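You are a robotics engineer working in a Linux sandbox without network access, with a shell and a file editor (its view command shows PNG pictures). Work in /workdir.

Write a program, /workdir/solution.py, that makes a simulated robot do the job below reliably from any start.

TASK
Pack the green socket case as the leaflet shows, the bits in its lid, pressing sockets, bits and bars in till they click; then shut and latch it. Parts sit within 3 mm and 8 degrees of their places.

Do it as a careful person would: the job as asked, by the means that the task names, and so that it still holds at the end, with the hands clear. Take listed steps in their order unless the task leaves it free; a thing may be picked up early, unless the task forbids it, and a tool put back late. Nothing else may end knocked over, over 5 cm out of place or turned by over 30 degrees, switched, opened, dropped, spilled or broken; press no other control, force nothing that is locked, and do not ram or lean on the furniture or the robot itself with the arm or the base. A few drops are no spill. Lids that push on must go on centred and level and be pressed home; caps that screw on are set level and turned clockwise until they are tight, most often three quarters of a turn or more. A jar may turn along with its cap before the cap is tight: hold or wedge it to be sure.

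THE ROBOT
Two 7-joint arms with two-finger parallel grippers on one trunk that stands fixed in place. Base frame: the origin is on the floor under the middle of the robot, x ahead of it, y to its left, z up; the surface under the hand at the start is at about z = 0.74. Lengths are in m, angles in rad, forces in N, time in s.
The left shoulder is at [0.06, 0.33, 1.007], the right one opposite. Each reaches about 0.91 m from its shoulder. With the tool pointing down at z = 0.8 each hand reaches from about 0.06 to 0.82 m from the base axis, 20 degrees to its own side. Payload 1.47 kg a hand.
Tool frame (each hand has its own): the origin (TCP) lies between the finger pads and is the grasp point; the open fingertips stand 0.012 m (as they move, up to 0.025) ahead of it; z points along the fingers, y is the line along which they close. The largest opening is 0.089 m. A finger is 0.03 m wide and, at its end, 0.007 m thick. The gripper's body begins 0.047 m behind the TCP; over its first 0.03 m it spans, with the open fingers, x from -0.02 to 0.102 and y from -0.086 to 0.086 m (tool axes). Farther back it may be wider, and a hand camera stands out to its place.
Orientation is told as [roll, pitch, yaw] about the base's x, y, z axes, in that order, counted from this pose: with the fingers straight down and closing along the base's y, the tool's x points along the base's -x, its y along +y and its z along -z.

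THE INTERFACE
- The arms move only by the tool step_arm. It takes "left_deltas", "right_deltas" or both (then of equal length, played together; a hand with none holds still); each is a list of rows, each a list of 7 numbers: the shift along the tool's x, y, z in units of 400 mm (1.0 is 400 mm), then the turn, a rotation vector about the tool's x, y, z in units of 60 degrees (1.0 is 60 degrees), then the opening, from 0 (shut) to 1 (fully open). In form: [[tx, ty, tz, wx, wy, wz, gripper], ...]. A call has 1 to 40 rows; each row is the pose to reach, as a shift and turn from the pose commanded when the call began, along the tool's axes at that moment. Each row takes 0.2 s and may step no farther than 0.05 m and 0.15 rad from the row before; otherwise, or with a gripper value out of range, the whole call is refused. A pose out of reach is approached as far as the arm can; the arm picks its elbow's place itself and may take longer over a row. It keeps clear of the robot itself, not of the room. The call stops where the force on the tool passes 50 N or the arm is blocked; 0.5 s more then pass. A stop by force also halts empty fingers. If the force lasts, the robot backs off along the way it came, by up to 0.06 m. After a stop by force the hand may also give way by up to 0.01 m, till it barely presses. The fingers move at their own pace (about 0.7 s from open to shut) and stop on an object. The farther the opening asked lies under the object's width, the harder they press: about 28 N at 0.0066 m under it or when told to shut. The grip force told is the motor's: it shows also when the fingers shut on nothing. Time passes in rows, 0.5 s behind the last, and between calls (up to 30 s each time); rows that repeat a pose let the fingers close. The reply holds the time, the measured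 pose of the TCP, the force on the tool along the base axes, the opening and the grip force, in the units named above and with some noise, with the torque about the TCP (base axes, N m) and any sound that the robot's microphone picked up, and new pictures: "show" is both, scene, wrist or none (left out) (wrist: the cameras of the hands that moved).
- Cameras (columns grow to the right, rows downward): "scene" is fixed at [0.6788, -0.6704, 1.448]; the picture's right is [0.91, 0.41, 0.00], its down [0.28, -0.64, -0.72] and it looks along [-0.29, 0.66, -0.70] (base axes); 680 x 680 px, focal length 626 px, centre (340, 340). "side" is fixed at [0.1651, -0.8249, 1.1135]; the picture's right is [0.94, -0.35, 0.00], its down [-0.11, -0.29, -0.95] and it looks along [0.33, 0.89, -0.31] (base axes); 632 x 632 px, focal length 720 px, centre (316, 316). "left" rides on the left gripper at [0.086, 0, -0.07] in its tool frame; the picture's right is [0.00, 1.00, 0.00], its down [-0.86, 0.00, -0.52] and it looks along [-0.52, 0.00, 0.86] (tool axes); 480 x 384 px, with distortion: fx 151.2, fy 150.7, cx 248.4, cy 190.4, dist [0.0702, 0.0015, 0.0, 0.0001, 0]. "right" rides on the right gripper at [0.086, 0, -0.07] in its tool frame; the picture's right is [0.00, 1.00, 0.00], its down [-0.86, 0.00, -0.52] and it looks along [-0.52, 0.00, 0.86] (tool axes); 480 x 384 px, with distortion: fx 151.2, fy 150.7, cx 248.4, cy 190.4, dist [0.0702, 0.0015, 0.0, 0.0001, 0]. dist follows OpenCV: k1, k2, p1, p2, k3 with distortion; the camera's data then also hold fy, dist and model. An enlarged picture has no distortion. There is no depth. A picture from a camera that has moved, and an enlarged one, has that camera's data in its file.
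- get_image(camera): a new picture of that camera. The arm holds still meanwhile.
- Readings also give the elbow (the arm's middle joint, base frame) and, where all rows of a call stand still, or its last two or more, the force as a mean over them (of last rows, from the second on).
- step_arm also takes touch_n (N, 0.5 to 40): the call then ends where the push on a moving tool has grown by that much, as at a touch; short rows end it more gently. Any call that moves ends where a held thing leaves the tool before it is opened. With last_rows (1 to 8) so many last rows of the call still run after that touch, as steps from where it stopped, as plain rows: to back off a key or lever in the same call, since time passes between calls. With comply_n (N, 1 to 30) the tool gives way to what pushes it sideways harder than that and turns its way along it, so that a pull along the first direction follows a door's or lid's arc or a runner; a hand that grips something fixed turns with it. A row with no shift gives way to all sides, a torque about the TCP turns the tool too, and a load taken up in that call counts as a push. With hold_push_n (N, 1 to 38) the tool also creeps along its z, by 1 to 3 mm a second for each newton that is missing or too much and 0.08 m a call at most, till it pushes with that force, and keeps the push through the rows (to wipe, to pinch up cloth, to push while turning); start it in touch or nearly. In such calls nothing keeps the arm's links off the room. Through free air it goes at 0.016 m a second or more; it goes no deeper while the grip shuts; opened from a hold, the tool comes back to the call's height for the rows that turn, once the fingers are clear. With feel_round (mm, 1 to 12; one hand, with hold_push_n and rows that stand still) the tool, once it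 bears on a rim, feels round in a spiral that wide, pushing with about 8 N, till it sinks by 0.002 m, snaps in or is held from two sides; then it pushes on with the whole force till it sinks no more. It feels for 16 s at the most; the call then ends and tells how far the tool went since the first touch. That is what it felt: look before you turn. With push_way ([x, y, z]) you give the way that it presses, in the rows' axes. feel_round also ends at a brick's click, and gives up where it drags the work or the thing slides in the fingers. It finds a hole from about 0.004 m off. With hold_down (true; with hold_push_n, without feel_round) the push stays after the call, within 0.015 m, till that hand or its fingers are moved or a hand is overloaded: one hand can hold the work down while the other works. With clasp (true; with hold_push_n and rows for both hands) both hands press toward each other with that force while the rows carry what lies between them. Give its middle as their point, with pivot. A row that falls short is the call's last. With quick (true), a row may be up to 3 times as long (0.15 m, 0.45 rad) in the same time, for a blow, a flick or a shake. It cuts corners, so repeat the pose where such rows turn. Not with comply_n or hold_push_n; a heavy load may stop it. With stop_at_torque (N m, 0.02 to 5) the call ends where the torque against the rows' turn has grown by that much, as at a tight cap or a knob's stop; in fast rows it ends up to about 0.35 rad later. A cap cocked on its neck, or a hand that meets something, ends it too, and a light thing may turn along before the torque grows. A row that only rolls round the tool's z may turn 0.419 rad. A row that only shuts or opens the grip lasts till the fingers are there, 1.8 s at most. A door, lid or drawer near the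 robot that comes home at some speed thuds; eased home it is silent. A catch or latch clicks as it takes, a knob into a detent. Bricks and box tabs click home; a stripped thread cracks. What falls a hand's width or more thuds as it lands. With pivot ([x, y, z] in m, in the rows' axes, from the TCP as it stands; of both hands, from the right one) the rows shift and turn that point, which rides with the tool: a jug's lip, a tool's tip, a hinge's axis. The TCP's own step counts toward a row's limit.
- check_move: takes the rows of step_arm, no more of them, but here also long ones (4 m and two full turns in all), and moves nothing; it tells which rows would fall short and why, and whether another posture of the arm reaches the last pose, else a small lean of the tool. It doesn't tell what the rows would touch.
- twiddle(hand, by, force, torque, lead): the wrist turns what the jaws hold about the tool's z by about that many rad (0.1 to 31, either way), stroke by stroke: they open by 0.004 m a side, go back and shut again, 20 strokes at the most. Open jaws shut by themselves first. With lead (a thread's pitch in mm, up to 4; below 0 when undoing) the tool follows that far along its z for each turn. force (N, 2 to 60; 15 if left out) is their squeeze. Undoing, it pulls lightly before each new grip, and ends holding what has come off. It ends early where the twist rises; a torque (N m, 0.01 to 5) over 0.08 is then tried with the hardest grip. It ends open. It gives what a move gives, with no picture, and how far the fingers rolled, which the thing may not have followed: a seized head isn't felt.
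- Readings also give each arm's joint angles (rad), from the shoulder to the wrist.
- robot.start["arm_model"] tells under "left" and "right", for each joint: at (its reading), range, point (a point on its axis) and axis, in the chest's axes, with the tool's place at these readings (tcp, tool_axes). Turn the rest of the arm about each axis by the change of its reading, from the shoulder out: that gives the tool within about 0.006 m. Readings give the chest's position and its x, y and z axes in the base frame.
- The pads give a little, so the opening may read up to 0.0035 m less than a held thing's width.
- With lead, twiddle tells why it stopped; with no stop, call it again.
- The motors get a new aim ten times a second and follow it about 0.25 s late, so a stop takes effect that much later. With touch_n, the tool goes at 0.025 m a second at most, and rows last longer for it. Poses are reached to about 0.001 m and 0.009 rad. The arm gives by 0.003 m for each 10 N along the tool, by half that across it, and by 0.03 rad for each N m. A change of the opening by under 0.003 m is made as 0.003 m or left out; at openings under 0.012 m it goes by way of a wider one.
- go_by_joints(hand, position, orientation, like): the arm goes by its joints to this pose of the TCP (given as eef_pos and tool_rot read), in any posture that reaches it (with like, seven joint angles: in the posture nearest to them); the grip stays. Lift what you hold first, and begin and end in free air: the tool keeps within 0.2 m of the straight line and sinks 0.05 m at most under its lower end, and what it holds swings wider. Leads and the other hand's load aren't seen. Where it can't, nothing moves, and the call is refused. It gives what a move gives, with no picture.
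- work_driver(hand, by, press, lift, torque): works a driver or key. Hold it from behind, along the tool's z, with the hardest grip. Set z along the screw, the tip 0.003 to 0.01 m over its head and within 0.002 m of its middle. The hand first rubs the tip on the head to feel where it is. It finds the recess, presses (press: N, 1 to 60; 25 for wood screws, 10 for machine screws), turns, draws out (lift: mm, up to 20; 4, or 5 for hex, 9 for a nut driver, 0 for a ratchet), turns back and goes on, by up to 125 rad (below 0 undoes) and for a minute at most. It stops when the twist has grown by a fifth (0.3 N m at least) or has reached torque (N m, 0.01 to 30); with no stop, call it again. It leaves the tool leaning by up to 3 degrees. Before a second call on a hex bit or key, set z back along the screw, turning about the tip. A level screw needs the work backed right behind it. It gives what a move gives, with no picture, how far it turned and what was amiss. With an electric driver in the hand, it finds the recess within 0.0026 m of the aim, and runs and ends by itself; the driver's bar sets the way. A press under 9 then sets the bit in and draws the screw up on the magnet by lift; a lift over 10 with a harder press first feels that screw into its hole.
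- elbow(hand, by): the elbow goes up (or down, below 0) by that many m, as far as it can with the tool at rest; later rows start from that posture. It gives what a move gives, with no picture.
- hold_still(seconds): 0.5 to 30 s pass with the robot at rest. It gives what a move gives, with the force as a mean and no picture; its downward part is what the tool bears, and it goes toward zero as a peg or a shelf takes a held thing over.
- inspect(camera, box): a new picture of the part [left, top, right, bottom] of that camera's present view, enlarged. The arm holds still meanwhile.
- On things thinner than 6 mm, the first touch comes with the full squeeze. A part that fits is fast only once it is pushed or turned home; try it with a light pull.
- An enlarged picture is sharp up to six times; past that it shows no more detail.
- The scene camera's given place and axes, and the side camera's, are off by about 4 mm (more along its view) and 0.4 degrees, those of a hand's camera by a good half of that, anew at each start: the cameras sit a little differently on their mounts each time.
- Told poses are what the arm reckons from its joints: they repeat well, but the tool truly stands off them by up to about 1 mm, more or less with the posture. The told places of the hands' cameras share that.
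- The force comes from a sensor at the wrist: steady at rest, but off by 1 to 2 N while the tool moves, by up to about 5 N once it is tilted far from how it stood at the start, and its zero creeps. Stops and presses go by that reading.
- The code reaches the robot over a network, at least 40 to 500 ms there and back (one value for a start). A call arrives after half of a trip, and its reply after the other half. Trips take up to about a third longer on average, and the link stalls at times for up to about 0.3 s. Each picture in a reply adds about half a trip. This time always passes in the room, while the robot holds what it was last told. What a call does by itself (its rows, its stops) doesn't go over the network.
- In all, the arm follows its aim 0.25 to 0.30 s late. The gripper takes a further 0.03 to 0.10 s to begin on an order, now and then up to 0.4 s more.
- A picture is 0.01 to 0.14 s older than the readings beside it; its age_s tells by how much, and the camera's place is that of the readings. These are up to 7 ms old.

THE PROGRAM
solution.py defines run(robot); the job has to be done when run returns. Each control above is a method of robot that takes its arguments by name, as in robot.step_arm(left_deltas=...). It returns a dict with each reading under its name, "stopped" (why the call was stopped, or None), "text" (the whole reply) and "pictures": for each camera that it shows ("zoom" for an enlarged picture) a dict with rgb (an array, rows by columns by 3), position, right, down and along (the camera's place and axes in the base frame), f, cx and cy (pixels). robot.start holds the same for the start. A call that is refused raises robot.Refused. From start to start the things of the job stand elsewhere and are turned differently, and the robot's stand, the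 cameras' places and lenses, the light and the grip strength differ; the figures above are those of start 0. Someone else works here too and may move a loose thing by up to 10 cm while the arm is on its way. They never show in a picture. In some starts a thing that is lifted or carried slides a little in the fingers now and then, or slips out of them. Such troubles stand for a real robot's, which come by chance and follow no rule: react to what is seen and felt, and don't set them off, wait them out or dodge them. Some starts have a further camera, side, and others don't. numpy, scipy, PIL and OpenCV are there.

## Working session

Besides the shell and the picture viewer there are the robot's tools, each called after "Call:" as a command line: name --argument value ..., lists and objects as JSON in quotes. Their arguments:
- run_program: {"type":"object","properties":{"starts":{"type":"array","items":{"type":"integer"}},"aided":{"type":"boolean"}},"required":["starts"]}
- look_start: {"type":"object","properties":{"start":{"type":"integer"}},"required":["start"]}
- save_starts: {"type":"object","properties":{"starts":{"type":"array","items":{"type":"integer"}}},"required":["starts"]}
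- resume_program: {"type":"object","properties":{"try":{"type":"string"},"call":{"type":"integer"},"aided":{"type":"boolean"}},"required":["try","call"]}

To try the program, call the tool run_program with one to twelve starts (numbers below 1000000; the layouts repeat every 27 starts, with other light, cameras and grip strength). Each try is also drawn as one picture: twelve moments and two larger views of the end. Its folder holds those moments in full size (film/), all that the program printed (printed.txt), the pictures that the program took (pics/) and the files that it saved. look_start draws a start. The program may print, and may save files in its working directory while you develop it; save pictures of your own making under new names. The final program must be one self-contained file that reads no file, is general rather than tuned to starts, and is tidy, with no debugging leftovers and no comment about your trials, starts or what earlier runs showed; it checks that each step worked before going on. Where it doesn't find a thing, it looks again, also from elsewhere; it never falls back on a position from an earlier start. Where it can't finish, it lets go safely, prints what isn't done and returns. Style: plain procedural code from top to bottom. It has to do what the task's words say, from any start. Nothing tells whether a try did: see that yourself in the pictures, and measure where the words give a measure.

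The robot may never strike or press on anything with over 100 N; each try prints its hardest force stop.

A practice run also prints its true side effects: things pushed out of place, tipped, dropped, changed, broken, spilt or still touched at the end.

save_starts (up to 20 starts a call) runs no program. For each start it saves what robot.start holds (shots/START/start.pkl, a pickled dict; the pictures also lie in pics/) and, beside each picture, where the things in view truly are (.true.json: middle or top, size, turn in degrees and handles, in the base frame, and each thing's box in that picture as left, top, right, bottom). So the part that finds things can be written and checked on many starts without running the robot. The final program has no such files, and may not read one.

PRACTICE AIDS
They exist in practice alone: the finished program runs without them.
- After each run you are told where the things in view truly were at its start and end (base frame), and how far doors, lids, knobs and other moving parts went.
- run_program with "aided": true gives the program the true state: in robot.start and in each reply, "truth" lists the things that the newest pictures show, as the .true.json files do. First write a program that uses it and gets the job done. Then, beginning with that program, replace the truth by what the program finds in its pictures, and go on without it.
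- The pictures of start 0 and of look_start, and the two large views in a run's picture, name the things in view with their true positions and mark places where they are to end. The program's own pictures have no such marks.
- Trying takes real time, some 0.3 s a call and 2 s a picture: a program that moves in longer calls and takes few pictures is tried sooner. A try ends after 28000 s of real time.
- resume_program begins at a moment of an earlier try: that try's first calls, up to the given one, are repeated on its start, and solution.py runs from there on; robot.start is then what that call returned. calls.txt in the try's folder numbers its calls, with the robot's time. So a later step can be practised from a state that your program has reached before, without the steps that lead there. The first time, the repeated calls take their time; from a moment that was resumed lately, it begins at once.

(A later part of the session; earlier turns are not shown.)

```bash
cd /workdir && cat src/60_planning.py src/70_handling.py
```

```text
# ---------------------------------------------------------------- choosing grips and stops on the way

def skew(a, b):
    """The angle between the axes of two poses of a part."""
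    return np.arccos(np.clip(a[:3, 0] @ b[:3, 0], -1, 1))


def carried(tool, part_pose, goal):
    """The tool's pose after the least turn and the shift that bring the part from its pose to the goal."""
    axis = unit(np.cross(part_pose[:3, 0], goal[:3, 0]))
    return shift(*goal[:3, 3]) @ turn(*axis * skew(part_pose, goal)) @ shift(*-part_pose[:3, 3]) @ tool


def turns_needed(part, pose):
    """How often the part has to be tipped by a quarter turn till it stands or lies as in its seat."""
    return round(abs(part["seat"][2, 0] - np.sign(pose[2, 0]) * is_upright(pose)))


def grip_styles(part, pose):
    """Ways to take the part: yaws, roll and lean, where on the part (along, up) and on the pad (x, behind the tip),
    the width between the pads, and a cost, which is 0 for the grip that can seat it. In mm and degrees."""
    kind, width, length, both_ways = part["kind"], part["width"] / MM, part["length"] / MM, (0, 180)
    if is_upright(pose):
        thin_end_up = {"bit": [(-7, width), (11, 7)], "bar": [(8, 12)]} if pose[2, 0] > 0 else {}
        return [(range(0, 360, 15), 0, lean, 0, up, x, back - (kind == "bar"), across, cost)
                for up, across in thin_end_up.get(kind, [(length / 2 - 9, width)]) for lean, x, back, cost in
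                [(0, 0, 1, 0.1 * turns_needed(part, pose)), (25, -4, 3, 0.5), (-25, 4, 3, 0.5),
                 (55, 6.5, 3.5, 1), (-35, -8.5, 3.5, 1)]]
    if kind == "ratchet":
        return [(both_ways, roll, lean, along, -4, x, 4 if roll else 6.5, 13, cost) for roll, lean, along, x, cost in
                [(0, 0, -10, 0, 0), (0, 0, -30, 0, 1), (0, 25, -14, -8, 1), (0, -25, -14, 8, 1),
                 (12, 0, -10, 0, 1.2), (-12, 0, -10, 0, 1.2)]]
    if kind == "bar":
        width, places = 12, (-6, -25, 15) if length > 100 else (5,)
    else:
        places = (1.5, -9, -20, -28) if kind == "bit" else (0, 6, -6, 12, -12, 20, -20)
    styles = [(both_ways, roll, 0, along, 0, 0, 3.5 if roll else 5 - (kind == "bar"), width,
               0 if kind != "socket" and along == places[0] and not roll else 0.1 + abs(along) / 30 + abs(roll) / 12)
              for along in places for roll in (0, 11, -11)]
    places = {"socket": (0, 6, -6), "bit": (-10, -17), "bar": places}[kind]
    styles += [(both_ways, roll, lean, along, 0, x, 3.5 - (kind == "bar") - bool(roll), width, 0.3 + abs(roll) / 8)
               for along in places for roll in (0, 11, -11)
               for lean, x in [(20, -7), (-20, 7), (35, -7), (-35, 6.5), (55, -8.5)]]
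    if length < 80:
        styles += [((90, 270), 0, lean, 0, 0, x, back, length, 1.5) for lean, x, back in
                   [(0, 0, 5), (0, 10, 5), (0, -10, 5), (25, -10, 4), (-25, 10, 4), (45, -10, 4)]]
    if kind == "socket":
        styles += [((90, 270), 0, 0, 0, 0, x, 5, length, 2) for x in (15, -15)]
    if kind == "bit":
        styles += [((yaw,), 0, 0, 12, 0, x, 3, 7, 1.5) for yaw, x in [(0, 11), (180, -11)]]
    if is_aloft(part, pose):
        styles += [(yaws, roll, lean, along, up, x, back, width, cost + up / 4)
                   for yaws, roll, lean, along, _, x, back, width, cost in styles
                   for up in ((3, 6) if kind == "socket" and yaws != both_ways else (back - 2,)) if up > 1]
    return styles


def usable_grips(job, part, pose, least_room):
    """The grips on the part at that pose for which there is room and reach, the easiest first."""
    axis = UP if is_upright(pose) else pose[:3, 0]
    level = shift(*pose[:3, 3]) @ (np.eye(4) if axis is UP else turn(z=heading(axis)) @ turn(y=-np.arcsin(axis[2])))
    grips = []
    for yaws, roll, lean, along, up, x, back, width, cost in grip_styles(part, pose):
        pad = shift(-x * MM, 0, back * MM - tip_reach(width * MM))
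        grips += [{"tool": level @ tool_pose((along * MM, 0, up * MM), yaw * DEG, (roll * DEG, 0)) @ turn(y=lean * DEG) @ pad,
                   "width": width * MM, "seats": cost == 0, "tips": abs(lean) > 30 and not roll, "cost": cost}
                  for yaw in yaws]
    tools, widths = np.array([grip["tool"] for grip in grips]), np.array([grip["width"] for grip in grips])
    blocks, margins, room = obstacles(job, part), (6 * MM, 2.5 * MM), np.zeros((2, len(grips)))
    for width, (i, margin) in itertools.product(set(widths), enumerate(margins)):
        room[i, widths == width] = np.minimum(clearance(blocks, tools[widths == width], gripper_balls(width + 2 * margin)), margin)
    failures = [sum(gap(tool, failed)[0] < 0.006 and gap(tool, failed)[1] < 0.3 for failed in part["failed grips"])
                for tool in tools]
    askew = np.abs(tools[:, :3, 1] @ pose[:3, 0]) * is_upright(pose)
    usable = []
    for hand in HANDS:
        costs = strain(room.max(0), reach(job, hand, tools), least_room) + 1.5 * np.square(failures) + 10 * askew
        usable += [{**grip, "hand": hand, "opening": grip["width"] + 2 * margins[rooms.argmax()], "room": rooms.max(),
                    "cost": grip["cost"] + cost} for grip, rooms, cost in zip(grips, room.T, costs) if cost < 12]
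    return sorted(usable, key=lambda grip: grip["cost"])


def seating_tools(job, part, tool, pose):
    """The tool poses with which a part, taken at that pose, may go into its seat."""
    seat, yaw = job["case"] @ part["seat"], heading(job["case"][:, 0])
    if part["kind"] == "socket":
        turns = [turn(z=yaw + way * 90 * DEG - yaw_and_lean(tool)[0]) for way in (1, -1)]
    else:
        turns = [turn(z=heading(seat[:, 0]) - heading(pose[:, 0]))]
    return [carried(change @ tool, change @ pose, seat) for change in turns]


def free_spots(job, part, pose):
    """Places on the cloth where the part can be put down, the handiest first."""
    low, high = job["room"]["cloth"]
    points = GRID[::8, ::8].reshape(-1, 3) + 0.01 * UP
    points = points[np.all((points > low + (0.05, 0.03, -1)) & (points < high - (0.03, 0.03, -1)), axis=1)]
    room = distance_to(obstacles(job, part), points)
    way = norm(points - pose[:3, 3]) + 1.5 * norm(points - (job["case"] @ part["seat"])[:3, 3])
    chosen = []
    for i in np.argsort(way - 6 * np.minimum(room, 0.07)):
        if room[i] > 0.03 and all(norm(points[i] - point) > 0.055 for point in chosen):
            chosen.append(points[i])
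    return chosen[:16]


def ways_to_put_down(job, part, pose, grips, least_room):
    """Grips together with a pose of the tool that puts the part down elsewhere, the easiest first."""
    blocks, places, ways = obstacles(job, part), free_spots(job, part, pose), []
    for hand, tip in itertools.product(HANDS, (0, 90, -90) if turns_needed(part, pose) else (0,)):
        fitting = 0
        for grip in grips:
            if grip["hand"] != hand or (tip and not grip["tips"]) or fitting == 2 or not places:
                continue
            tipping = turn(*grip["tool"][:3, 1] * tip * DEG)
            tool, tipped = tipping @ grip["tool"], tipping @ pose
            rest = turn(z=heading(tipped[:, 0])) @ part["rest"]
            if is_upright(tipped):
                rest = shift(z=part["length"] / 2) @ turn(y=-np.sign(tipped[2, 0]) * 90 * DEG)
            tool, balls = carried(tool, tipped, rest), gripper_balls(grip["opening"])
            topples = rest[2, 0] < -0.7 and part["kind"] != "socket"
            no_gain = tip and turns_needed(part, rest) >= turns_needed(part, pose)
            if topples or no_gain or clearance([], shift(z=TABLE)[None] @ tool, balls)[0] < 0.003:
                continue
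            fitting += 1
            moves = np.array([shift(*place[:2], TABLE) @ turn(z=yaw * DEG) for place in places for yaw in range(0, 360, 30)])
            room = np.minimum(clearance(blocks, moves @ tool, balls),
                              clearance(blocks, shift(z=0.008) @ moves @ rest, part_balls(part, np.eye(4))) - 0.008)
            costs = strain(room, reach(job, hand, moves @ tool), max(least_room, 0.002))
            costs += 0.06 * (np.arange(len(moves)) // 12) + 0.15 * norm(rotation_vector(moves))
            ways += [{**grip, "goal": move @ tool, "rest": move @ rest, "cost": grip["cost"] + cost}
                     for move, cost in zip(moves, costs) if cost < 12]
    return sorted(ways, key=lambda way: way["cost"])


def best_way(job, part, pose, stops, least_room):
    """The first move of the easiest way to seat the part with that many stops on the table, or None."""
    grips = usable_grips(job, part, pose, least_room) if stops >= turns_needed(part, pose) else []
    if stops == 0:
        ways = []
        for hand in HANDS:
            direct = [{**grip, "goal": goal, "rest": None} for grip in grips if grip["seats"] and grip["hand"] == hand
                      for goal in seating_tools(job, part, grip["tool"], pose)]
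            if direct:
                costs = strain(np.ones(1), reach(job, hand, np.array([way["goal"] for way in direct])), 0)
                ways += [{**way, "cost": way["cost"] + cost + 0.15 * gap(way["tool"], way["goal"])[1]}
                         for way, cost in zip(direct, costs) if cost < 12]
        return min(ways, key=lambda way: way["cost"], default=None)
    best, tried = None, []
    for way in ways_to_put_down(job, part, pose, grips, least_room):
        if len(tried) > 40 or (best and way["cost"] + 3 * stops + 0.6 > best["cost"]):
            break
        rest = way["rest"]
        if turns_needed(part, rest) >= stops:
            continue
        if all(gap(rest, before)[0] > 0.01 or skew(rest, before) > 1.2 for before in tried):
            tried.append(rest)
            onward = best_way(job, part, rest, stops - 1, least_room)
            if onward and (not best or way["cost"] + onward["cost"] + 3 < best["cost"]):
                best = {**way, "cost": way["cost"] + onward["cost"] + 3}
            tried += [rest] * (0 if stops == 1 else 8 if not onward else 20)
    return best


def next_move(job, part):
    """The grip, the hand and the goal of the part's next move."""
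    for least_room in (0.7 * MM, -2.5 * MM):
        best = None
        for stops in range(4):
            if best and best["cost"] < 3 * stops + 0.8:
                break
            way = best_way(job, part, part["pose"], stops, least_room)
            if way and (not best or way["cost"] < best["cost"]):
                best = way
        if best:
            return best
    raise Setback(f"there is no way to take the {part['name']}")


# ---------------------------------------------------------------- taking parts up and putting them down

def rise(job, hand, opening=None):
    glide(job, hand, raised(job[hand]["aim"]), opening, 0.015)


def ease_off(job, hand):
    """Take the push off without moving the tool."""
    arm = job[hand]
    play(job, hand, line(arm["aim"], moved_to(arm["aim"], arm["pose"][:3, 3]), 0.02))


def release(job, hand, margin):
    arm = job[hand]
    play(job, hand, [arm["aim"]], arm["width"] + 2 * margin)
    arm["part"] = None


def slide_clear(job, hand):
    """Draw the held part out from under the latch flap, if it lies there."""
    arm = job[hand]
    ways = np.array([shift(*way) @ arm["aim"] for far in (0, 0.008, 0.016, 0.024, 0.032) for way in ring(0, far, 8)])
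    free = clearance(case_blocks(job["case"])[:2], shift(z=0.004) @ ways, part_balls(arm["part"], arm["hold"])) > -0.003
    free[1:] &= clearance(obstacles(job, arm["part"]), ways[1:], gripper_balls(arm["width"])) > 0
    if free.argmax() > 0:
        feel(job, hand, shift(z=0.001) @ ways[free.argmax()], 6)


def holds_fast(job, hand):
    """Whether the gripped part stays in the case under a light pull."""
    arm = job[hand]
    start, extra_weight = arm["aim"], 2 if arm["part"]["kind"] == "ratchet" else 0
    feel(job, hand, shift(z=0.006) @ start, 5 + extra_weight)
    is_fast = arm["idle force"][2] - arm["force"][2] > 2.3 + extra_weight
    log("pull", arm["idle force"][2] - arm["force"][2])  #dev
    if is_fast:
        glide(job, hand, start, pace=0.002)
    return is_fast


def squared(hold):
    """A part's pose in the tool once the pads have centred it and laid it along or across themselves."""
    x, y, z = hold[:3, 0]
    goal = shift(hold[0, 3], 0, hold[2, 3])
    goal[:3, 0] = unit(np.array((0, y, 0) if abs(y) > 0.8 else (x, 0, z)))
    return carried(hold, hold, goal)


def take(job, part, way):
    """Grip the part and lift it. Returns False if it lies otherwise than the way supposed, or holds fast."""
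    hand = way["hand"]
    arm, supposed = job[hand], part["pose"]
    park(job, other(hand))
    part["failed grips"].append(way["tool"])
    travel(job, hand, way["tool"], way["opening"])
    sight_part(job, hand, part)
    tool = carried(way["tool"], supposed, part["pose"])
    room = clearance(obstacles(job, part), tool[None], gripper_balls(way["opening"]))[0]
    cramped = room < min(way["room"], MM) - MM
    if cramped or gap(supposed, part["pose"])[0] > 0.005 or skew(supposed, part["pose"]) > 10 * DEG:
        part["failed grips"].pop()
        return False
    settle(job, hand, shift(z=0.016 if is_upright(supposed) and not way["tips"] else 0.03) @ tool)
    arm["idle force"] = arm["force"]
    if feel(job, hand, tool, 5) and arm["pose"][2, 3] > tool[2, 3] + 0.002:
        job["stale"] = True
        raise Setback(f"the fingers met something over the {part['name']}")
    play(job, hand, [arm["aim"]], 0)
    if abs(arm["width"] - way["width"]) > min(0.005, way["width"] / 2):
        if arm["width"] < 0.003:
            forget_place(part)
        play(job, hand, [arm["aim"]], way["opening"])
        raise Setback(f"the fingers did not close on the {part['name']}")
    arm["part"], arm["hold"] = part, squared(inverse(moved_to(tool, arm["pose"][:3, 3])) @ part["pose"])
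    pose, seat, part["pose"] = part["pose"], job["case"] @ part["seat"], None
    if is_aloft(part, pose) and holds_fast(job, hand):
        release(job, hand, 0.002)
        part["seated"] = part["kind"] != "ratchet" and gap(pose, seat)[0] < 0.005 and skew(pose, seat) < 12 * DEG
        part["pose"] = seat if part["seated"] else pose
    else:
        part["failed grips"].pop()
        slide_clear(job, hand)
    rise(job, hand)
    return arm["part"] is not None


def ways_to_drag(job, part):
    """Poses of shut fingertips on top of the part, and shifts that bring it to where it can be gripped."""
    pose, blocks, ways = part["pose"], obstacles(job, part), []
    axis = pose[:3, 0]
    top = colour_spot(part, pose) + part["width"] / 2 * UP
    if is_upright(pose):
        top = pose[:3, 3] + part["length"] / 2 * axis * np.sign(axis[2])
    tools = np.array([tool_pose(top + tip_reach(0) * UP, heading(axis) + yaw * DEG) @ shift(x)
                      for yaw in range(0, 360, 45) for x in (0, 0.01, -0.01)])
    slacks = {hand: reach(job, hand, tools) for hand in HANDS}
    start = min(clearance(blocks, shift(z=0.002)[None], part_balls(part, pose))[0], 0)
    for direction in ring(0, 1, 16) @ job["case"][:3, :3].T:
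        room = np.ones(len(tools))
        for far in range(0, 49, 4):
            move = shift(*far * MM * direction)
            room = np.minimum(room, clearance(blocks, move @ tools, gripper_balls(0)))
            if room.max() < 0 or clearance(blocks, shift(z=0.002)[None] @ move, part_balls(part, pose)) < start - 0.002:
                break
            grips = usable_grips(job, part, move @ pose, 1.2 * MM) if far > 4 else []
            for hand in HANDS if grips else ():
                costs = strain(room, slacks[hand], 0) + grips[0]["cost"] + far / 20 - abs(direction @ axis)
                ways += [{"hand": hand, "tool": tool, "move": move, "cost": cost + 50 * norm((tool[:3, 3] - top)[:2])}
                         for tool, cost in zip(tools, costs) if cost < np.inf]
            if grips and grips[0]["cost"] < 2:
                break
    return sorted(ways, key=lambda way: way["cost"])


def drag_free(job, part):
    """Drag a part that the fingers cannot get round to a place where they can."""
    examine(job, hand_by(job, part["pose"]), part)
    ways = [] if usable_grips(job, part, part["pose"], 0.7 * MM) else ways_to_drag(job, part)
    if ways:
        hand, tool, move = (ways[0][key] for key in ("hand", "tool", "move"))
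        log("--- drag", part["name"], hand, fmt(move[:2, 3]), "cost %.1f" % ways[0]["cost"])  #dev
        park(job, other(hand))
        travel(job, hand, tool, 0)
        settle(job, hand, shift(z=0.02) @ tool)
        feel(job, hand, shift(z=-0.008) @ tool, 3)
        glide(job, hand, shift(z=-0.0025) @ job[hand]["aim"])
        feel(job, hand, move @ job[hand]["aim"], 8)
        dragged = shift(*(job[hand]["pose"] - tool)[:2, 3])
        part["pose"], part["failed grips"] = dragged @ part["pose"], []
        rise(job, hand)


def put_down(job, hand, way):
    """Set the held part on the table."""
    arm = job[hand]
    part = arm["part"]
    travel(job, hand, way["goal"])
    sight_held(job, hand)
    tool = carried(way["goal"], way["goal"] @ arm["hold"], way["rest"])
    glide(job, hand, shift(z=0.03) @ tool, pace=0.015)
    for _ in range(3):
        touched = feel(job, hand, shift(z=-0.012) @ tool, 3.5)
        log("put down at", fmt(arm["pose"][2, 3] - tool[2, 3]))  #dev
        if arm["pose"][2, 3] < tool[2, 3] + 0.003:
            break
    if not touched or arm["pose"][2, 3] > tool[2, 3] + 0.006:
        job["stale"] = True
        raise Setback("there is no bare table where the part was to be put down")
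    release(job, hand, (way["opening"] - way["width"]) / 2)
    part["pose"] = way["rest"]
    rise(job, hand)


def free_hand(job, hand):
    """After a setback: lift the hand, and put down what it still holds, at another spot each time that fails."""
    arm = job[hand]
    tried = [arm["aim"][:2, 3]]
    for _ in range(8):
        try:
            play(job, hand, line(arm["aim"], raised(arm["aim"]), 0.015))
            if not arm["part"]:
                return
            grip = {"hand": hand, "tool": arm["aim"], "width": arm["width"], "opening": arm["width"] + 0.01,
                    "tips": False, "cost": 0}
            ways = [way for way in ways_to_put_down(job, arm["part"], arm["aim"] @ arm["hold"], [grip], 0)
                    if norm(way["rest"][:2, 3] - tried).min() > 0.04]
            if ways and len(tried) < 4:
                tried.append(ways[0]["rest"][:2, 3])
                put_down(job, hand, ways[0])
            else:
                feel(job, hand, shift(z=-0.09) @ arm["aim"], 3)
                release(job, hand, 0.005)
        except (Setback, job["robot"].Refused) as setback:
            print(f"Setback in freeing the {hand} hand: {setback}")


def back_away(job, hand):
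    """Open the fingers, draw them back and lift the hand."""
    arm = job[hand]
    if not arm["parked"]:
        ease_off(job, hand)
        play(job, hand, [arm["aim"]], max(arm["opening"], 0.022))
        play(job, hand, line(arm["aim"], arm["aim"] @ shift(z=-0.035), 0.005))
        play(job, hand, line(arm["aim"], raised(arm["aim"], TABLE + 0.13), 0.015))
```

```bash
cd /workdir && cat src/75_seating.py src/80_closing.py src/90_main.py
```

```text
# ---------------------------------------------------------------- seating parts in the case

# How far over its seat a part may first touch and still be in line with it.
FIRST_TOUCH = {"socket": 10.5 * MM, "bar": 9.5 * MM, "ratchet": 5.5 * MM, "bit": 3 * MM}


def fingertips(arm):
    return apply(arm["pose"], (0, 0, tip_reach(0)))


def push_step(arm, direction, distance, correction):
    """The aim that pushes a little harder along the direction and takes the sideways part of the correction."""
    way = give(arm, direction) if -arm["force"] @ direction > 3 else direction
    return shift(*(distance * way + correction - direction * (correction @ direction))) @ arm["aim"]


def press_down(job, hand, most, lowest):
    """Press straight down from a touch till there is a click, the force is reached or the tool is that low."""
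    arm = job[hand]
    touched = fingertips(arm)
    for _ in range(18):
        if job["clicked"] or arm["force"][2] > most or arm["pose"][2, 3] < lowest:
            break
        distance = 0.004 if arm["force"][2] < most / 3 else 0.0025
        if play(job, hand, [push_step(arm, -UP, distance, 0.7 * (touched - fingertips(arm)))]):
            break
    ease_off(job, hand)


def seat_spot(part):
    return part["seat"][:3, 3] * (1, 1, 0)


def line_up(job, hand, in_case, ahead):
    """Bring the held part just over its seat by sight. Returns the tool's pose with the part in the seat."""
    arm = job[hand]
    part = arm["part"]
    for _ in range(5):
        track_case(job, hand, seat_spot(part), 0.07 if part["length"] < 0.07 else 0.1)
        sight_held(job, hand)
        goal = job["case"] @ in_case
        tool = carried(goal, goal @ arm["hold"], job["case"] @ shift(ahead) @ part["seat"])
        if gap(tool, goal)[0] > 0.012 or gap(tool, goal)[1] > 15 * DEG:
            raise Setback(f"the {part['name']} has slid in the fingers")
        over = shift(z=0.018) @ tool
        if gap(over, arm["pose"])[0] < 0.004:
            return tool
        if norm((over - arm["pose"])[:2, 3]) > 0.015:
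            travel(job, hand, over)
        else:
            settle(job, hand, over)
    raise Setback(f"the {part['name']} does not line up with its seat")


def touch_down(job, hand, tool, start):
    """Lower the held part from that height till it touches, anew if the arm has strayed. Returns how high it is."""
    arm = job[hand]
    for _ in range(4):
        settle(job, hand, shift(z=start) @ tool)
        feel(job, hand, shift(z=-0.002) @ tool, 3)
        strayed = (arm["pose"] - tool)[:3, 3]
        log("contact", arm["part"]["name"], fmt(job["case"][:3, :3].T @ strayed))  #dev
        if norm(strayed[:2]) < 0.7 * MM or strayed[2] < 0.007:
            break
    return strayed[2]


def sits_on_peg(job, hand):
    """Whether the held socket stands upright over its peg."""
    arm = job[hand]
    track_case(job, hand, seat_spot(arm["part"]), 0.07)
    sight_held(job, hand)
    pose, seat = arm["pose"] @ arm["hold"], job["case"] @ arm["part"]["seat"]
    log("on peg", fmt(job["case"][:3, :3].T @ (pose - seat)[:3, 3]), "%.1f deg" % (skew(pose, seat) / DEG))  #dev
    return norm((pose - seat)[:2, 3]) < 0.003 and skew(pose, seat) < 10 * DEG


def lay_in(job, hand, goal):
    """Lay the held part into its seat, or start a socket on its peg, and let go."""
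    arm = job[hand]
    part, in_case = arm["part"], inverse(job["case"]) @ goal
    travel(job, hand, goal)
    for attempt in range(3):
        tool = line_up(job, hand, in_case, (0.5 + attempt) * MM if part["kind"] == "bit" else 0)
        job["clicked"] = False
        is_in = touch_down(job, hand, tool, 0.012 if part["kind"] == "socket" else 0.015) < FIRST_TOUCH[part["kind"]]
        if is_in and part["kind"] == "socket":
            press_down(job, hand, 14, tool[2, 3] + 0.0048)
            is_in = job["clicked"] or sits_on_peg(job, hand)
        if is_in and part["kind"] == "bit" and not job["clicked"]:
            to_back_stop = -(2.5 + attempt) * MM * job["case"][:3, 0]
            glide(job, hand, shift(*to_back_stop) @ arm["aim"], pace=0.001)
            ease_off(job, hand)
        if is_in:
            return release(job, hand, 0.002 if part["kind"] in ("socket", "ratchet") else 0.003)
        glide(job, hand, shift(z=0.018) @ arm["aim"], pace=0.005)
    raise Setback(f"the {part['name']} does not go into its seat")


def lean_on_peg(job, hand, socket):
    """How far the top of a socket that stands loosely on its peg lies off the peg's line."""
    foot = job["case"] @ shift(*seat_spot(socket)[:2], 0.012)
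    view = photograph(job, hand, part_solid(socket, job["case"] @ socket["seat"], 22))
    leaning = [foot @ turn(*lean) @ turn(y=-90 * DEG) @ shift(0.014)
               for angle in (0.1, 0.3, 0.5) for lean in ring(0, angle, 8)]
    pose, score = fit([view], socket["model"], leaning, (1, 1, 0.7, 4, 4, 0), hidden=finger_solids(view), rounds=16)
    log("lean", fmt(pose[:2, 0], 1 / DEG, 0), "%.2f" % score)  #dev
    dump(job, "lean", view=view, name=socket["name"], pose=pose, score=score)  #dev
    if score < 0.45:
        socket["pose"] = None
        raise Setback(f"the {socket['name']} has fallen off its peg")
    return (apply(pose, (socket["length"] / 2, 0, 0)) - foot[:3, 3])[:2]


def feel_top(job, hand, part, along, up, aside=np.zeros(2)):
    """Set the shut fingertips on that spot of the part, and draw it over its place if it leans aside.
    Returns how far it stands over its place in the seat."""
    arm = job[hand]
    x, y = apply(job["case"] @ part["seat"], (along, 0, 0))[:2] + aside
    tool = tool_pose((x, y, TABLE + part["seat"][2, 3] + up + tip_reach(0)), yaw_and_lean(arm["aim"])[0])
    glide(job, hand, raised(arm["aim"], tool[2, 3] + 0.014), pace=0.015)
    glide(job, hand, shift(z=0.014) @ tool, pace=0.015)
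    play(job, hand, [arm["aim"]], 0)
    if not feel(job, hand, shift(z=-0.005) @ tool, 4):
        raise Setback(f"the {part['name']} is not under the fingers")
    if norm(aside) > 0.003:
        bearing_down = shift(z=-0.003) @ arm["aim"]
        follow(job, hand, [bearing_down] * 3 + line(bearing_down, shift(*-aside) @ bearing_down, 0.0015))
    log("top at", fmt(arm["pose"][2, 3] - tool[2, 3]))  #dev
    return arm["pose"][2, 3] - tool[2, 3]


def press_socket(job, hand, socket):
    """Press the socket down its peg with the fingertips till it clicks, each time that it stands straight."""
    for _ in range(5):
        if job["clicked"]:
            break
        height = feel_top(job, hand, socket, 0, socket["length"] / 2, lean_on_peg(job, hand, socket))
        if height < 0.007 or height < 0.0105 and norm(lean_on_peg(job, hand, socket)) < 0.003:
            press_down(job, hand, 40, job[hand]["pose"][2, 3] - height - 0.005)
    return job["clicked"]


def press_into_clips(job, hand, part):
    """Press a bit or bar down with the fingertips till it clicks, unless it lies too high to be in line."""
    end = part["length"] / 2
    places = [(-0.016, 0.0086)] if part["kind"] == "bit" else [(0, 0.006), (0.012 - end, 0.0085), (end - 0.02, 0.006)]
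    for along, up in places:
        height = 0 if job["clicked"] else feel_top(job, hand, part, along, up)
        if job["clicked"] or height > 0.005:
            break
        press_down(job, hand, 40, job[hand]["pose"][2, 3] - height - 0.005)
    return job["clicked"]


def rub_home(job, hand, ratchet):
    """Rub the ratchet's head round with the fingertips till it has sunk into its ring; tells whether it has."""
    for widest in (0.003, 0.004, 0.005, 0.006, None):
        height = feel_top(job, hand, ratchet, -0.0855, 0.013)
        if height < 0.0022 or widest is None:
            return height < 0.0022
        bearing_down = shift(z=-0.0025) @ job[hand]["aim"]
        spiral = [aside for radius in np.arange(0.001, widest + 1e-4, 0.001) for aside in ring(0, radius, 8)]
        play(job, hand, [shift(*aside) @ bearing_down for aside in [(0, 0), *spiral, (0, 0)]])


def lies_in_seat(job, hand, part):
    """Whether the part is seen to lie in its seat."""
    track_case(job, hand, seat_spot(part), 0.1)
    seat = job["case"] @ part["seat"]
    view = photograph(job, hand, part_solid(part, seat, 12))
    pose, score = fit([view], part["model"], [seat] * 12, (2, 2, 0.7, 0.7, 0.7, 1.5), hidden=finger_solids(view))
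    log("seated", part["name"], fmt((inverse(job["case"]) @ pose - part["seat"])[:3, 3]), "%.1f deg %.2f" % (skew(pose, seat) / DEG, score))  #dev
    dump(job, "seated", view=view, name=part["name"], pose=pose, score=score)  #dev
    return score > 0.45 and gap(pose, seat)[0] < 0.003 and skew(pose, seat) < 3 * DEG


def seat_part(job, hand, goal):
    """Lay the held part into its seat and press it home; the ratchet only lies there."""
    part = job[hand]["part"]
    lay_in(job, hand, goal)
    part["pose"] = job["case"] @ part["seat"]
    bring_home = {"socket": press_socket, "ratchet": rub_home}.get(part["kind"], press_into_clips)
    part["seated"] = bring_home(job, hand, part)
    rise(job, hand)
    log("=====", part["name"], "clicked", part["seated"])  #dev
    if not part["seated"]:
        raise Setback(f"the {part['name']} has not gone home")


# ---------------------------------------------------------------- shutting and latching the case

def on_flap(case, lid, fold, point):
    """A point of the latch flap, in mm from its pivot, with the lid swung and the flap folded up by these degrees."""
    pivot = case @ shift(0.078, 0, 0.027) @ turn(y=-lid * DEG) @ shift(0.158, 0, -0.0045)
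    return apply(pivot @ turn(y=-fold * DEG), np.multiply(point, MM))


def lid_strokes(case, yaw, pitch, first_roll):
    """Tool poses that fold the flap up in two strokes, swing the lid over by it, and lower the lid on one finger."""
    def tool(point, roll, opening, depth, aside):
        depth = (depth - 11 * np.sin(abs(pitch) * DEG)) / np.cos(pitch * DEG)
        stance = tool_pose((aside * MM, 0, 0), yaw * DEG, (0, pitch * DEG))
        return moved_to(case, point) @ turn(y=-roll * DEG) @ stance @ shift(z=depth * MM - tip_reach(opening * MM))

    folds = [(20, -5), (20, 0), *[(fold, 2) for fold in range(20, 51, 5)], (50, -6), (30, -1),
             *[(fold, 0) for fold in range(35, 76, 5)]]
    fold_up = [tool(on_flap(case, 0, fold, (27.5, 0, -5.5)), first_roll, 48, 13 - 0.4 * first_roll, -24 - press)
               for fold, press in folds]
    rolls = [(lid, np.interp(lid, (30, 140), (first_roll, 52))) for lid in range(0, 141, 4)]
    swing_over = [tool(on_flap(case, lid, min(78, 93 + roll - lid), (25, 0, 0)), roll, 10, 10, 0)
                  for lid, roll in rolls]
    lower = [tool(on_flap(case, lid, -3, (25, 0, 4.5)), 52, 22, 10, 11)
             for lid in [*range(140, 174, 2), *np.arange(174, 182, 0.5)]]
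    return fold_up, swing_over, lower


def lid_stance(job, case):
    """The hand and the stance with which the lid is shut most easily, and the cost."""
    options = []
    for stance in itertools.product((90, -90), (0, 20, -20, 35, -35), (0, 6, 12)):
        poses = np.array([pose for poses in lid_strokes(case, *stance) for pose in poses[::6]])
        room = clearance(room_blocks(job), poses, gripper_balls(0.048)).min()
        for hand in HANDS:
            cost = strain(room, reach(job, hand, poses).min(), 0.005) + abs(stance[1]) / 20 + stance[2] / 12
            options.append((cost, hand, stance))
    return min(options)


def lid_in_reach(job, case):
    return lid_stance(job, case)[0] < 5


def clips_in_reach(job, case):
    clips = [np.array([case @ tool_pose((0.158, y * MM, 0.036), yaw) for y in BIT_CLIPS]) for yaw in (0, np.pi)]
    return np.max([reach(job, hand, tools) for hand in HANDS for tools in clips], axis=0).min() > 0.15


def clear_way(job, distance):
    """Put aside the loose parts that lie where the case is to be drawn."""
    swept = [block(job["case"], (-80 - distance / MM, -140, 0), (-76, 140, 40))]
    for part in job["parts"] * 3:
        pose = part["pose"]
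        if pose is None or is_aloft(part, pose):
            continue
        if distance_to(swept, part_balls(part, pose)[:, :3]).min() < part["width"] / 2:
            ways = [way for way in ways_to_put_down(job, part, pose, usable_grips(job, part, pose, 0), 0)
                    if distance_to(swept, way["rest"][:3, 3]) > part["length"]]
            if ways and take(job, part, ways[0]):
                put_down(job, ways[0]["hand"], ways[0])


def draw_case(job, suits):
    """If the case does not stand so that it suits the next step, draw it nearer by the wall at its hinge."""
    farthest = min(job["case"][0, 3] - job["room"]["cloth"][0][0] - 0.06, 0.13)
    distance = next((step for step in np.arange(0, farthest, 0.011) if suits(job, job["case"] @ shift(-step))), 0)
    if distance > 0:
        clear_way(job, distance)
        hand, behind_wall = hand_by(job, job["case"]), tool_pose((0.107, 0, 0.017 + tip_reach(0.08)), 0)
        log("--- draw", distance)  #dev
        for _ in range(2):
            travel(job, hand, job["case"] @ behind_wall, 0.08)
            track_case(job, hand, (0.107, 0, 0), 0.1)
        tool = job["case"] @ behind_wall
        settle(job, hand, shift(z=0.025) @ tool)
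        if feel(job, hand, tool, 5):
            raise Setback("the fingers met something in the lid")
        feel(job, hand, tool @ shift(distance + 0.005), 25)
        ease_off(job, hand)
        glide(job, hand, job[hand]["aim"] @ shift(-0.003))
        place_case(job, shift(*(job[hand]["pose"] - tool)[:2, 3]) @ job["case"])
        rise(job, hand)
        track_case(job, hand, (0.107, 0, 0), 0.1)


def make_room(job, part):
    """Draw the case nearer if its lid is in the way or the part's clip is out of reach; free a part that is hemmed in."""
    def leaves_room(job, case):
        return any(grip["cost"] < 4 for grip in usable_grips({**job, "case": case}, part, part["pose"], 0.002))

    if apply(inverse(job["case"]), part["pose"][:3, 3])[0] > 0.225 and not is_aloft(part, part["pose"]):
        draw_case(job, leaves_room)
    if part["kind"] == "bit":
        draw_case(job, clips_in_reach)
    if not usable_grips(job, part, part["pose"], 0.7 * MM):
        drag_free(job, part)


def sight_shut_case(job, hand):
    """Measure the shut case from above."""
    park(job, other(hand))
    yaw = heading(job["case"][:, 0]) + side_of(hand) * 90 * DEG
    fly(job, hand, camera_over(job[hand], job["case"][:3, 3], 0.19, yaw), 0.06)
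    views = [photograph(job, hand, ring(apply(job["case"], (0, y, 0.054)), 0.11)) for y in (0.07, -0.07)]
    dump(job, "shut", views=views, case=job["case"], truth=job["robot"].truth)  #dev
    case = find_shut_case(views)
    if case is None:
        raise Setback("the shut case is not in view")
    job["case"], job["shut"] = case, True


def shut_lid(job):
    """Swing the lid over by its latch flap and ease it down."""
    cost, hand, stance = lid_stance(job, job["case"])
    if np.isinf(cost):
        raise Setback("the latch flap is out of reach")
    arm = job[hand]
    log("--- lid", hand, stance)  #dev
    park(job, other(hand))
    for _ in range(2):
        travel(job, hand, lid_strokes(job["case"], *stance)[0][0], 0.048)
        track_case(job, hand, (0.18, 0, 0), 0.1)
    fold_up, swing_over, lower = lid_strokes(job["case"], *stance)
    settle(job, hand, shift(z=0.03) @ fold_up[0])
    if feel(job, hand, fold_up[0], 5):
        raise Setback("the fingers met something beside the latch flap")
    follow(job, hand, fold_up)
    glide(job, hand, swing_over[0], pace=0.01)
    for poses in ([arm["aim"]], swing_over[:6], swing_over[6:18], swing_over[18:]):
        follow(job, hand, poses, 0)
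        if not 0.002 < arm["width"] < 0.02:
            raise Setback("the latch flap is not between the fingers")
    play(job, hand, [arm["aim"]], 0.014)
    glide(job, hand, lower[0], 0.022, 0.002)
    play(job, hand, lower, touch_n=12)
    glide(job, hand, arm["aim"] @ shift(z=-0.03), pace=0.005)
    glide(job, hand, raised(arm["aim"], TABLE + 0.13), pace=0.02)
    sight_shut_case(job, hand)


def latch_strokes(case, roll):
    """Tool poses that fold the flap down, the pose from which it is pressed, and the one that backs the case."""
    def shut_fingers(tip, pitch):
        return moved_to(case, tip) @ turn(x=roll * DEG) @ turn(y=pitch * DEG) @ DOWN @ shift(z=-tip_reach(0))

    fold_down = [shut_fingers(on_flap(case, 180, fold, (19.5, 0, -5)), -8) @ shift(0.012, 0, 0.004)
                 for fold in range(-25, 86, 5)]
    before = shut_fingers(apply(case, (-0.108, 0, 0.002 + 0.006 * np.sin(abs(roll) * DEG))), 0)
    behind = case @ tool_pose((0.091, 0, 0.01 + tip_reach(0.06)), np.pi)
    return fold_down, before, behind


def latch_stance(job):
    """The hand that presses the latch, and how far it rolls to its own side to keep clear of the other arm."""
    options = []
    for hand, lean in itertools.product(HANDS, (0, 15, 30)):
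        fold_down, before, behind = latch_strokes(job["case"], -lean * side_of(hand))
        tools = {hand: np.array([raised(fold_down[0], TABLE + 0.13), before]), other(hand): behind[None]}
        slacks = [reach(job, each, poses).min() for each, poses in tools.items()]
        spines = [arm_line(job[each], poses) for each, poses in tools.items()]
        apart = norm(spines[0][:, None] - spines[1]).min()
        options.append((min(*slacks, 6 * (apart - 0.12), 0.3) - lean / 1000, hand, -lean * side_of(hand)))
    log("latch options", options)  #dev
    return max(options)[1:]


def step_both(job, goals):
    """Move both hands at once. Returns why they stopped, or None."""
    reply = job["robot"].step_arm(**{hand + "_deltas": [row_to(job[hand], goals[hand])] * 2 for hand in HANDS})
    note_readings(job, reply)
    listen(job, reply)
    for hand in HANDS:
        job[hand]["aim"] = job[hand]["pose"] if reply["stopped"] else goals[hand]
        log_move(job, hand, reply, 2, {})  #dev
    return reply["stopped"]


def latch(job):
    """Fold the flap down and press it onto its catch, with the other hand behind the case."""
    front, roll = latch_stance(job)
    back = other(front)
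    fold_down, before, behind = latch_strokes(job["case"], roll)
    inward = {front: job["case"][:3, 0], back: -job["case"][:3, 0]}
    log("--- latch", front)  #dev
    park(job, front)
    clear_of_case = shift(*-0.016 * inward[back]) @ behind
    travel(job, back, raised(clear_of_case, TABLE + 0.12), 0.06)
    if feel(job, back, clear_of_case, 5) or not feel(job, back, shift(*0.005 * inward[back]) @ behind, 2.5):
        raise Setback("the back of the case is not where it was seen")
    log("back at", fmt(apply(inverse(job["case"]), job[back]["pose"][:3, 3])))  #dev
    travel(job, front, raised(fold_down[0], TABLE + 0.12), 0)
    job["clicked"] = False
    if feel(job, front, fold_down[0], 5):
        raise Setback("the fingers met something over the latch flap")
    play(job, front, fold_down, touch_n=15)
    glide(job, front, shift(*-0.008 * inward[front]) @ job[front]["aim"], pace=0.005)
    feel(job, front, shift(*-0.004 * inward[front]) @ before, 5)
    for _ in range(24):
        if job["clicked"] or norm(job[front]["force"]) > 42:
            break
        steps = {hand: 0.002 if hand == front or norm(job[front]["force"]) > 5 else 0 for hand in HANDS}
        goals = {hand: push_step(job[hand], inward[hand], steps[hand], 0.15 * MM * job[hand]["force"])
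                 for hand in HANDS}
        if step_both(job, goals):
            break
    job["latched"] = job["clicked"]
    step_both(job, {hand: moved_to(job[hand]["aim"], job[hand]["pose"][:3, 3] - 0.01 * inward[hand]) for hand in HANDS})
    for hand in (back, front):
        glide(job, hand, raised(job[hand]["aim"], TABLE + 0.13), pace=0.015)
    park(job, front)
    log("===== latch clicked", job["latched"])  #dev
    if not job["latched"]:
        raise Setback("the latch has not clicked")


# ---------------------------------------------------------------- the job

def begin(robot):
    start = robot.start
    chest = shift(*start["chest position"])
    chest[:3, :3] = np.transpose(start["chest axes"])
    job = {"robot": robot, "parts": leaflet_parts(), "surveys": 0, "stale": True, "clicked": False,
           "shut": False, "latched": False}
    for hand in HANDS:
        job[hand] = {"chest": chest, "part": None, "parked": False, "mount_error": np.zeros(3), "mount errors": [],
                     "model": {key: np.array(value, float) for key, value in start["arm_model"][hand].items()}}
    note_readings(job, start)
    for hand in HANDS:
        arm, lens = job[hand], start["pictures"][hand]
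        arm.update(aim=arm["pose"], opening=min(arm["width"], FULL_OPENING), lens=lens, cast=colour_cast(lens),
                   mount=inverse(arm["pose"]) @ camera_pose(lens))
    return job


def pack(job, part):
    """Bring one part into its seat, looking again after each setback."""
    setbacks, part["not at"], part["failed grips"] = 0, [], []
    for _ in range(24):
        if part["seated"] or setbacks == 7:
            break
        checkpoint(job)  #dev
        try:
            if job["stale"] or part["pose"] is None:
                survey(job)
                if part["pose"] is None or part["score"] < 0.55:
                    search_case(job, part)
            if part["pose"] is None:
                raise Setback(f"the {part['name']} is not in view")
            make_room(job, part)
            way = next_move(job, part)
            log("--- move", part["name"], way["hand"], fmt(yaw_and_lean(way["tool"])[1], 1 / DEG, 0), "cost %.1f" % way["cost"], "seat" if way["rest"] is None else fmt(way["rest"][:3, 3]))  #dev
            if take(job, part, way):
                if way["rest"] is None:
                    seat_part(job, way["hand"], way["goal"])
                else:
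                    put_down(job, way["hand"], way)
        except (Setback, job["robot"].Refused) as setback:
            print(f"Setback with the {part['name']}: {setback}")
            log("!!!!!", setback)  #dev
            setbacks += 1
            for hand in HANDS:
                free_hand(job, hand)


def check_packing(job):
    """Look whether the ratchet, which no clip holds, still lies in its seat."""
    ratchet = next(part for part in job["parts"] if part["kind"] == "ratchet")
    hand = hand_by(job, job["case"])
    fly(job, hand, camera_over(job[hand], apply(job["case"], (0.01, 0, 0)), 0.15, heading(job["case"][:, 0])), 0.08)
    [lies_in_seat(job, hand, part) for part in job["parts"]]  #dev
    if not lies_in_seat(job, hand, ratchet):
        ratchet["seated"], ratchet["pose"] = False, None
        pack(job, ratchet)
    if not ratchet["seated"]:
        raise Setback("the ratchet has left its seat")


def close_case(job):
    """Shut and latch the case, looking again after each setback."""
    for _ in range(5):
        if job["latched"]:
            break
        checkpoint(job)  #dev
        try:
            if job["stale"]:
                survey(job)
            if job["shut"]:
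                sight_shut_case(job, other(latch_stance(job)[0]))
            else:
                check_packing(job)
                draw_case(job, lid_in_reach)
                shut_lid(job)
            checkpoint(job)  #dev
            latch(job)
        except (Setback, job["robot"].Refused) as setback:
            print(f"Setback with the lid: {setback}")
            log("!!!!!", setback)  #dev
            job["stale"] = True
            for hand in HANDS:
                back_away(job, hand)


def run(robot):
    robot = Counting(robot)  #dev
    job = begin(robot)
    for part in job["parts"] * 3:
        pack(job, part)
    if all(part["seated"] for part in job["parts"]):
        close_case(job)
    for hand in HANDS:
        try:
            park(job, hand)
        except (Setback, robot.Refused) as setback:
            print(f"The {hand} hand is lifted but not parked: {setback}")
    left_out = [part["name"] for part in job["parts"] if not part["seated"]]
    if left_out:
        print("Not done: the case is still open, and these are not packed:", ", ".join(left_out))
    elif not job["latched"]:
        print("Not done: the case is packed but not", "latched." if job["shut"] else "shut.")
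    else:
        print("The case is packed, shut and latched.")
```

```bash
cd /workdir && cat dev/lg.sh dev/sb.sh dev/key.sh dev/devlog.py; head -c 1500 runs/032_start237/log.txt; ls runs/032_start237 | head -20; ls runs/032_start237/pics | wc -l
```

```text
#!/bin/bash
# lg.sh RUN FROM TO (call numbers)
awk -v a=$2 -v b=$3 '/^#[0-9]+ /{n=substr($1,2)+0} n>=a&&n<=b' /workdir/runs/*$1/log.txt | sed -E 's/ q \([^)]*\)//; s/^\[ *[0-9]+\] //' | head -${4:-70}
#!/bin/bash
# sb.sh RUN PATTERN before [after] [width]: log lines round setbacks
grep -B$3 -A${4:-0} "!!!!!.*$2" runs/$1/log.txt | sed 's/^\[ *[0-9]*\] *//; s/ M ([^)]*)//; s/stops so far: [0-9]*, the hardest at [0-9]* N//; s/stopped in row \([0-9]*\) ([a-z]* hand):/row \1/; s/ mm socket//; s/ deg//' | if [ -z "$Q" ]; then sed 's/ q ([^)]*)//'; else cat; fi | cut -c1-${5:-150}
#!/bin/bash
# key.sh run  : the key lines only
grep -vE "^\[ *[0-9]+\] +#|calibrate|^\[ *[0-9]+\] match|latch options|case score" runs/$1/log.txt | sed 's/^\[ *[0-9]*\] *//; s/ mm socket//; s/ deg//' | cut -c1-${2:-100}


T0 = time.time()
STD = ("time_s", "left_", "right_", "chest", "right joints allow", "left joints allow", "truth")


def log(*a):
    with open("log.txt", "a") as f:
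        f.write(" ".join(["[%4.0f]" % (time.time() - T0), *map(str, a)]) + "\n")


def fmt(v, k=1000, n=1):
    return "(" + " ".join("%.*f" % (n, x * k) for x in np.ravel(v)) + ")"


def log_move(job, hand, reply, n, options):
    arm = job[hand]
    yaw, lean = yaw_and_lean(arm["pose"])
    extra = [l for l in reply["text"].split("\n") if not l.startswith(STD)]
    log("   #%d t%.0f %s n%d" % (getattr(job["robot"], "calls", 0), reply["time_s"], hand[0], n), fmt(arm["pose"][:3, 3]), fmt([yaw, *lean], 1 / DEG, 0), "err", fmt(arm["pose"][:3, 3] - arm["aim"][:3, 3]),
        "F", fmt(arm["force"], 1), "w %.1f/%.1f g%.0f" % (arm["width"] * 1000, arm["opening"] * 1000, reply[hand + "_grasp_force"]), "q", fmt(arm["joints"], 1, 2), "M", fmt(reply[hand + "_wrist_torque"], 1, 2), options or "", " | ".join(extra).replace("the force on the tool changed by as much as was asked; the commanded pose now lies on the row's line, as far along as the tool got", "TOUCH"))


class Counting:
    def __init__(self, robot):
        self.robot, self.calls, self.start, self.Refused, self.truth = robot, 0, robot.start, robot.Refused, {}
        for t in robot.start.get("truth") or []:
            self.truth[t["name"]] = t

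    def __getattr__(self, name):
        def call(**k):
            self.calls += 1
            r = getattr(self.robot, name)(**k)
            for t in r.get("truth") or []:
                self.truth[t["name"]] = t
            self.last = r
            return r
        return call


def dump(job, tag, **data):
    import pickle
    def slim(v):
            return {k: (cv2.imencode(".png", x)[1].tobytes() if k == "rgb" else slim(x)) for k, x in v.items() if k not in ("robot", "layers", "colour", "heights")}
        if isinstance(v, (list, tuple)):
            return type(v)(slim(x) for x in v)
        return v
    pickle.dump(slim(data), open("d%04d_%s.pkl" % (job["robot"].calls, tag), "wb"))


def checkpoint(job):
    import pickle
    state = {k: v for k, v in job.items() if k != "robot"}
    state["parts"] = [{k: v for k, v in p.items() if k != "model"} for p in job["parts"]]
    for h in HANDS:
        state[h] = {**job[h], "lens": {k: v for k, v in job[h]["lens"].items() if k != "rgb"}}
    pickle.dump(state, open("k%04d.pkl" % job["robot"].calls, "wb"))
[   2]    #1 t3 r n0 (299.7 -500.0 1029.5) (-132 0 -0) err (-0.3 0.0 -0.5) F (-0.3 -0.1 -0.1) w 88.8/88.8 g0 q (-0.64 -0.64 0.02 2.43 0.01 1.36 -1.47) M (0.02 -0.04 0.00)  
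[   2]    #2 t4 r n1 (299.7 -499.9 1029.5) (-132 0 -0) err (-0.3 0.1 -0.5) F (-0.1 -0.2 0.0) w 88.8/88.8 g0 q (-0.64 -0.64 0.02 2.43 0.01 1.36 -1.47) M (0.03 -0.01 0.00)  
[   3]    #3 t6 l n0 (519.3 212.5 1019.8) (90 0 10) err (-0.3 0.3 -0.2) F (-0.1 0.2 -0.2) w 88.8/88.8 g0 q (0.20 -0.04 -0.03 1.95 0.18 1.21 -1.46) M (-0.03 -0.01 0.01)  
[   4]    #4 t7 l n1 (519.4 212.5 1019.9) (90 0 10) err (-0.2 0.3 -0.1) F (0.3 0.2 -0.3) w 60.1/60.0 g0 q (0.20 -0.04 -0.03 1.95 0.18 1.21 -1.46) M (-0.03 0.03 0.00)  
[   8] calibrate left (0.7 0.6 -2.6) 0.87
[   9]    #12 t11 l n0 (520.3 491.9 1019.7) (90 -0 10) err (0.7 -0.3 -0.3) F (0.2 0.3 -0.1) w 60.1/60.0 g0 q (-0.43 0.08 0.01 1.78 0.16 1.34 -2.02) M (-0.05 0.03 -0.01)  
[  10]    #13 t12 l n1 (520.1 492.4 1019.6) (90 -0 10) err (0.5 0.2 -0.4) F (0.3 0.2 -0.4) w 60.1/60.0 g0 q (-0.43 0.09 0.01 1.78 0.16 1.35 -2.03) M (-0.05 0.04 -0.01)  
[  14] calibrate left (0.6 0.7 -2.5) 0.78
[  15]    #21 t16 l n0 (301.2 499.8 1029.9) (132 0 0) err (1.2 -0.2 -0.1) F (-0.2 0.1 -0.1) w 60.1/60.0 g0 q (-0.64 -0.64 0.02 2.42 0.01 1.36 -1.47) M (-0.01 -0.03 0.01)  
[  16]    #22 t18 l n1 (299.8 500.4 1029.9) (132 0 0) err (-0.2 0.4 -0.1) F (-0.2 -0.2 -0.5) w 60.1/60.0 g0 q (-0.64 -0.64 0.01 2.42 0.01 1.36 -1.47) M (0.03 -0.05 0.00)  
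[  17]    #23 t19 r n0 (520.1 -210.7 1019.7) (-9calls.txt
d0046_survey.pkl
d0049_sight.pkl
d0055_held.pkl
d0063_sight.pkl
d0069_case.pkl
d0070_held.pkl
d0072_case.pkl
d0073_held.pkl
d0081_case.pkl
d0082_held.pkl
d0084_lean.pkl
d0098_sight.pkl
d0105_held.pkl
d0113_sight.pkl
d0119_held.pkl
d0127_sight.pkl
d0133_case.pkl
d0134_held.pkl
d0136_case.pkl
938
```

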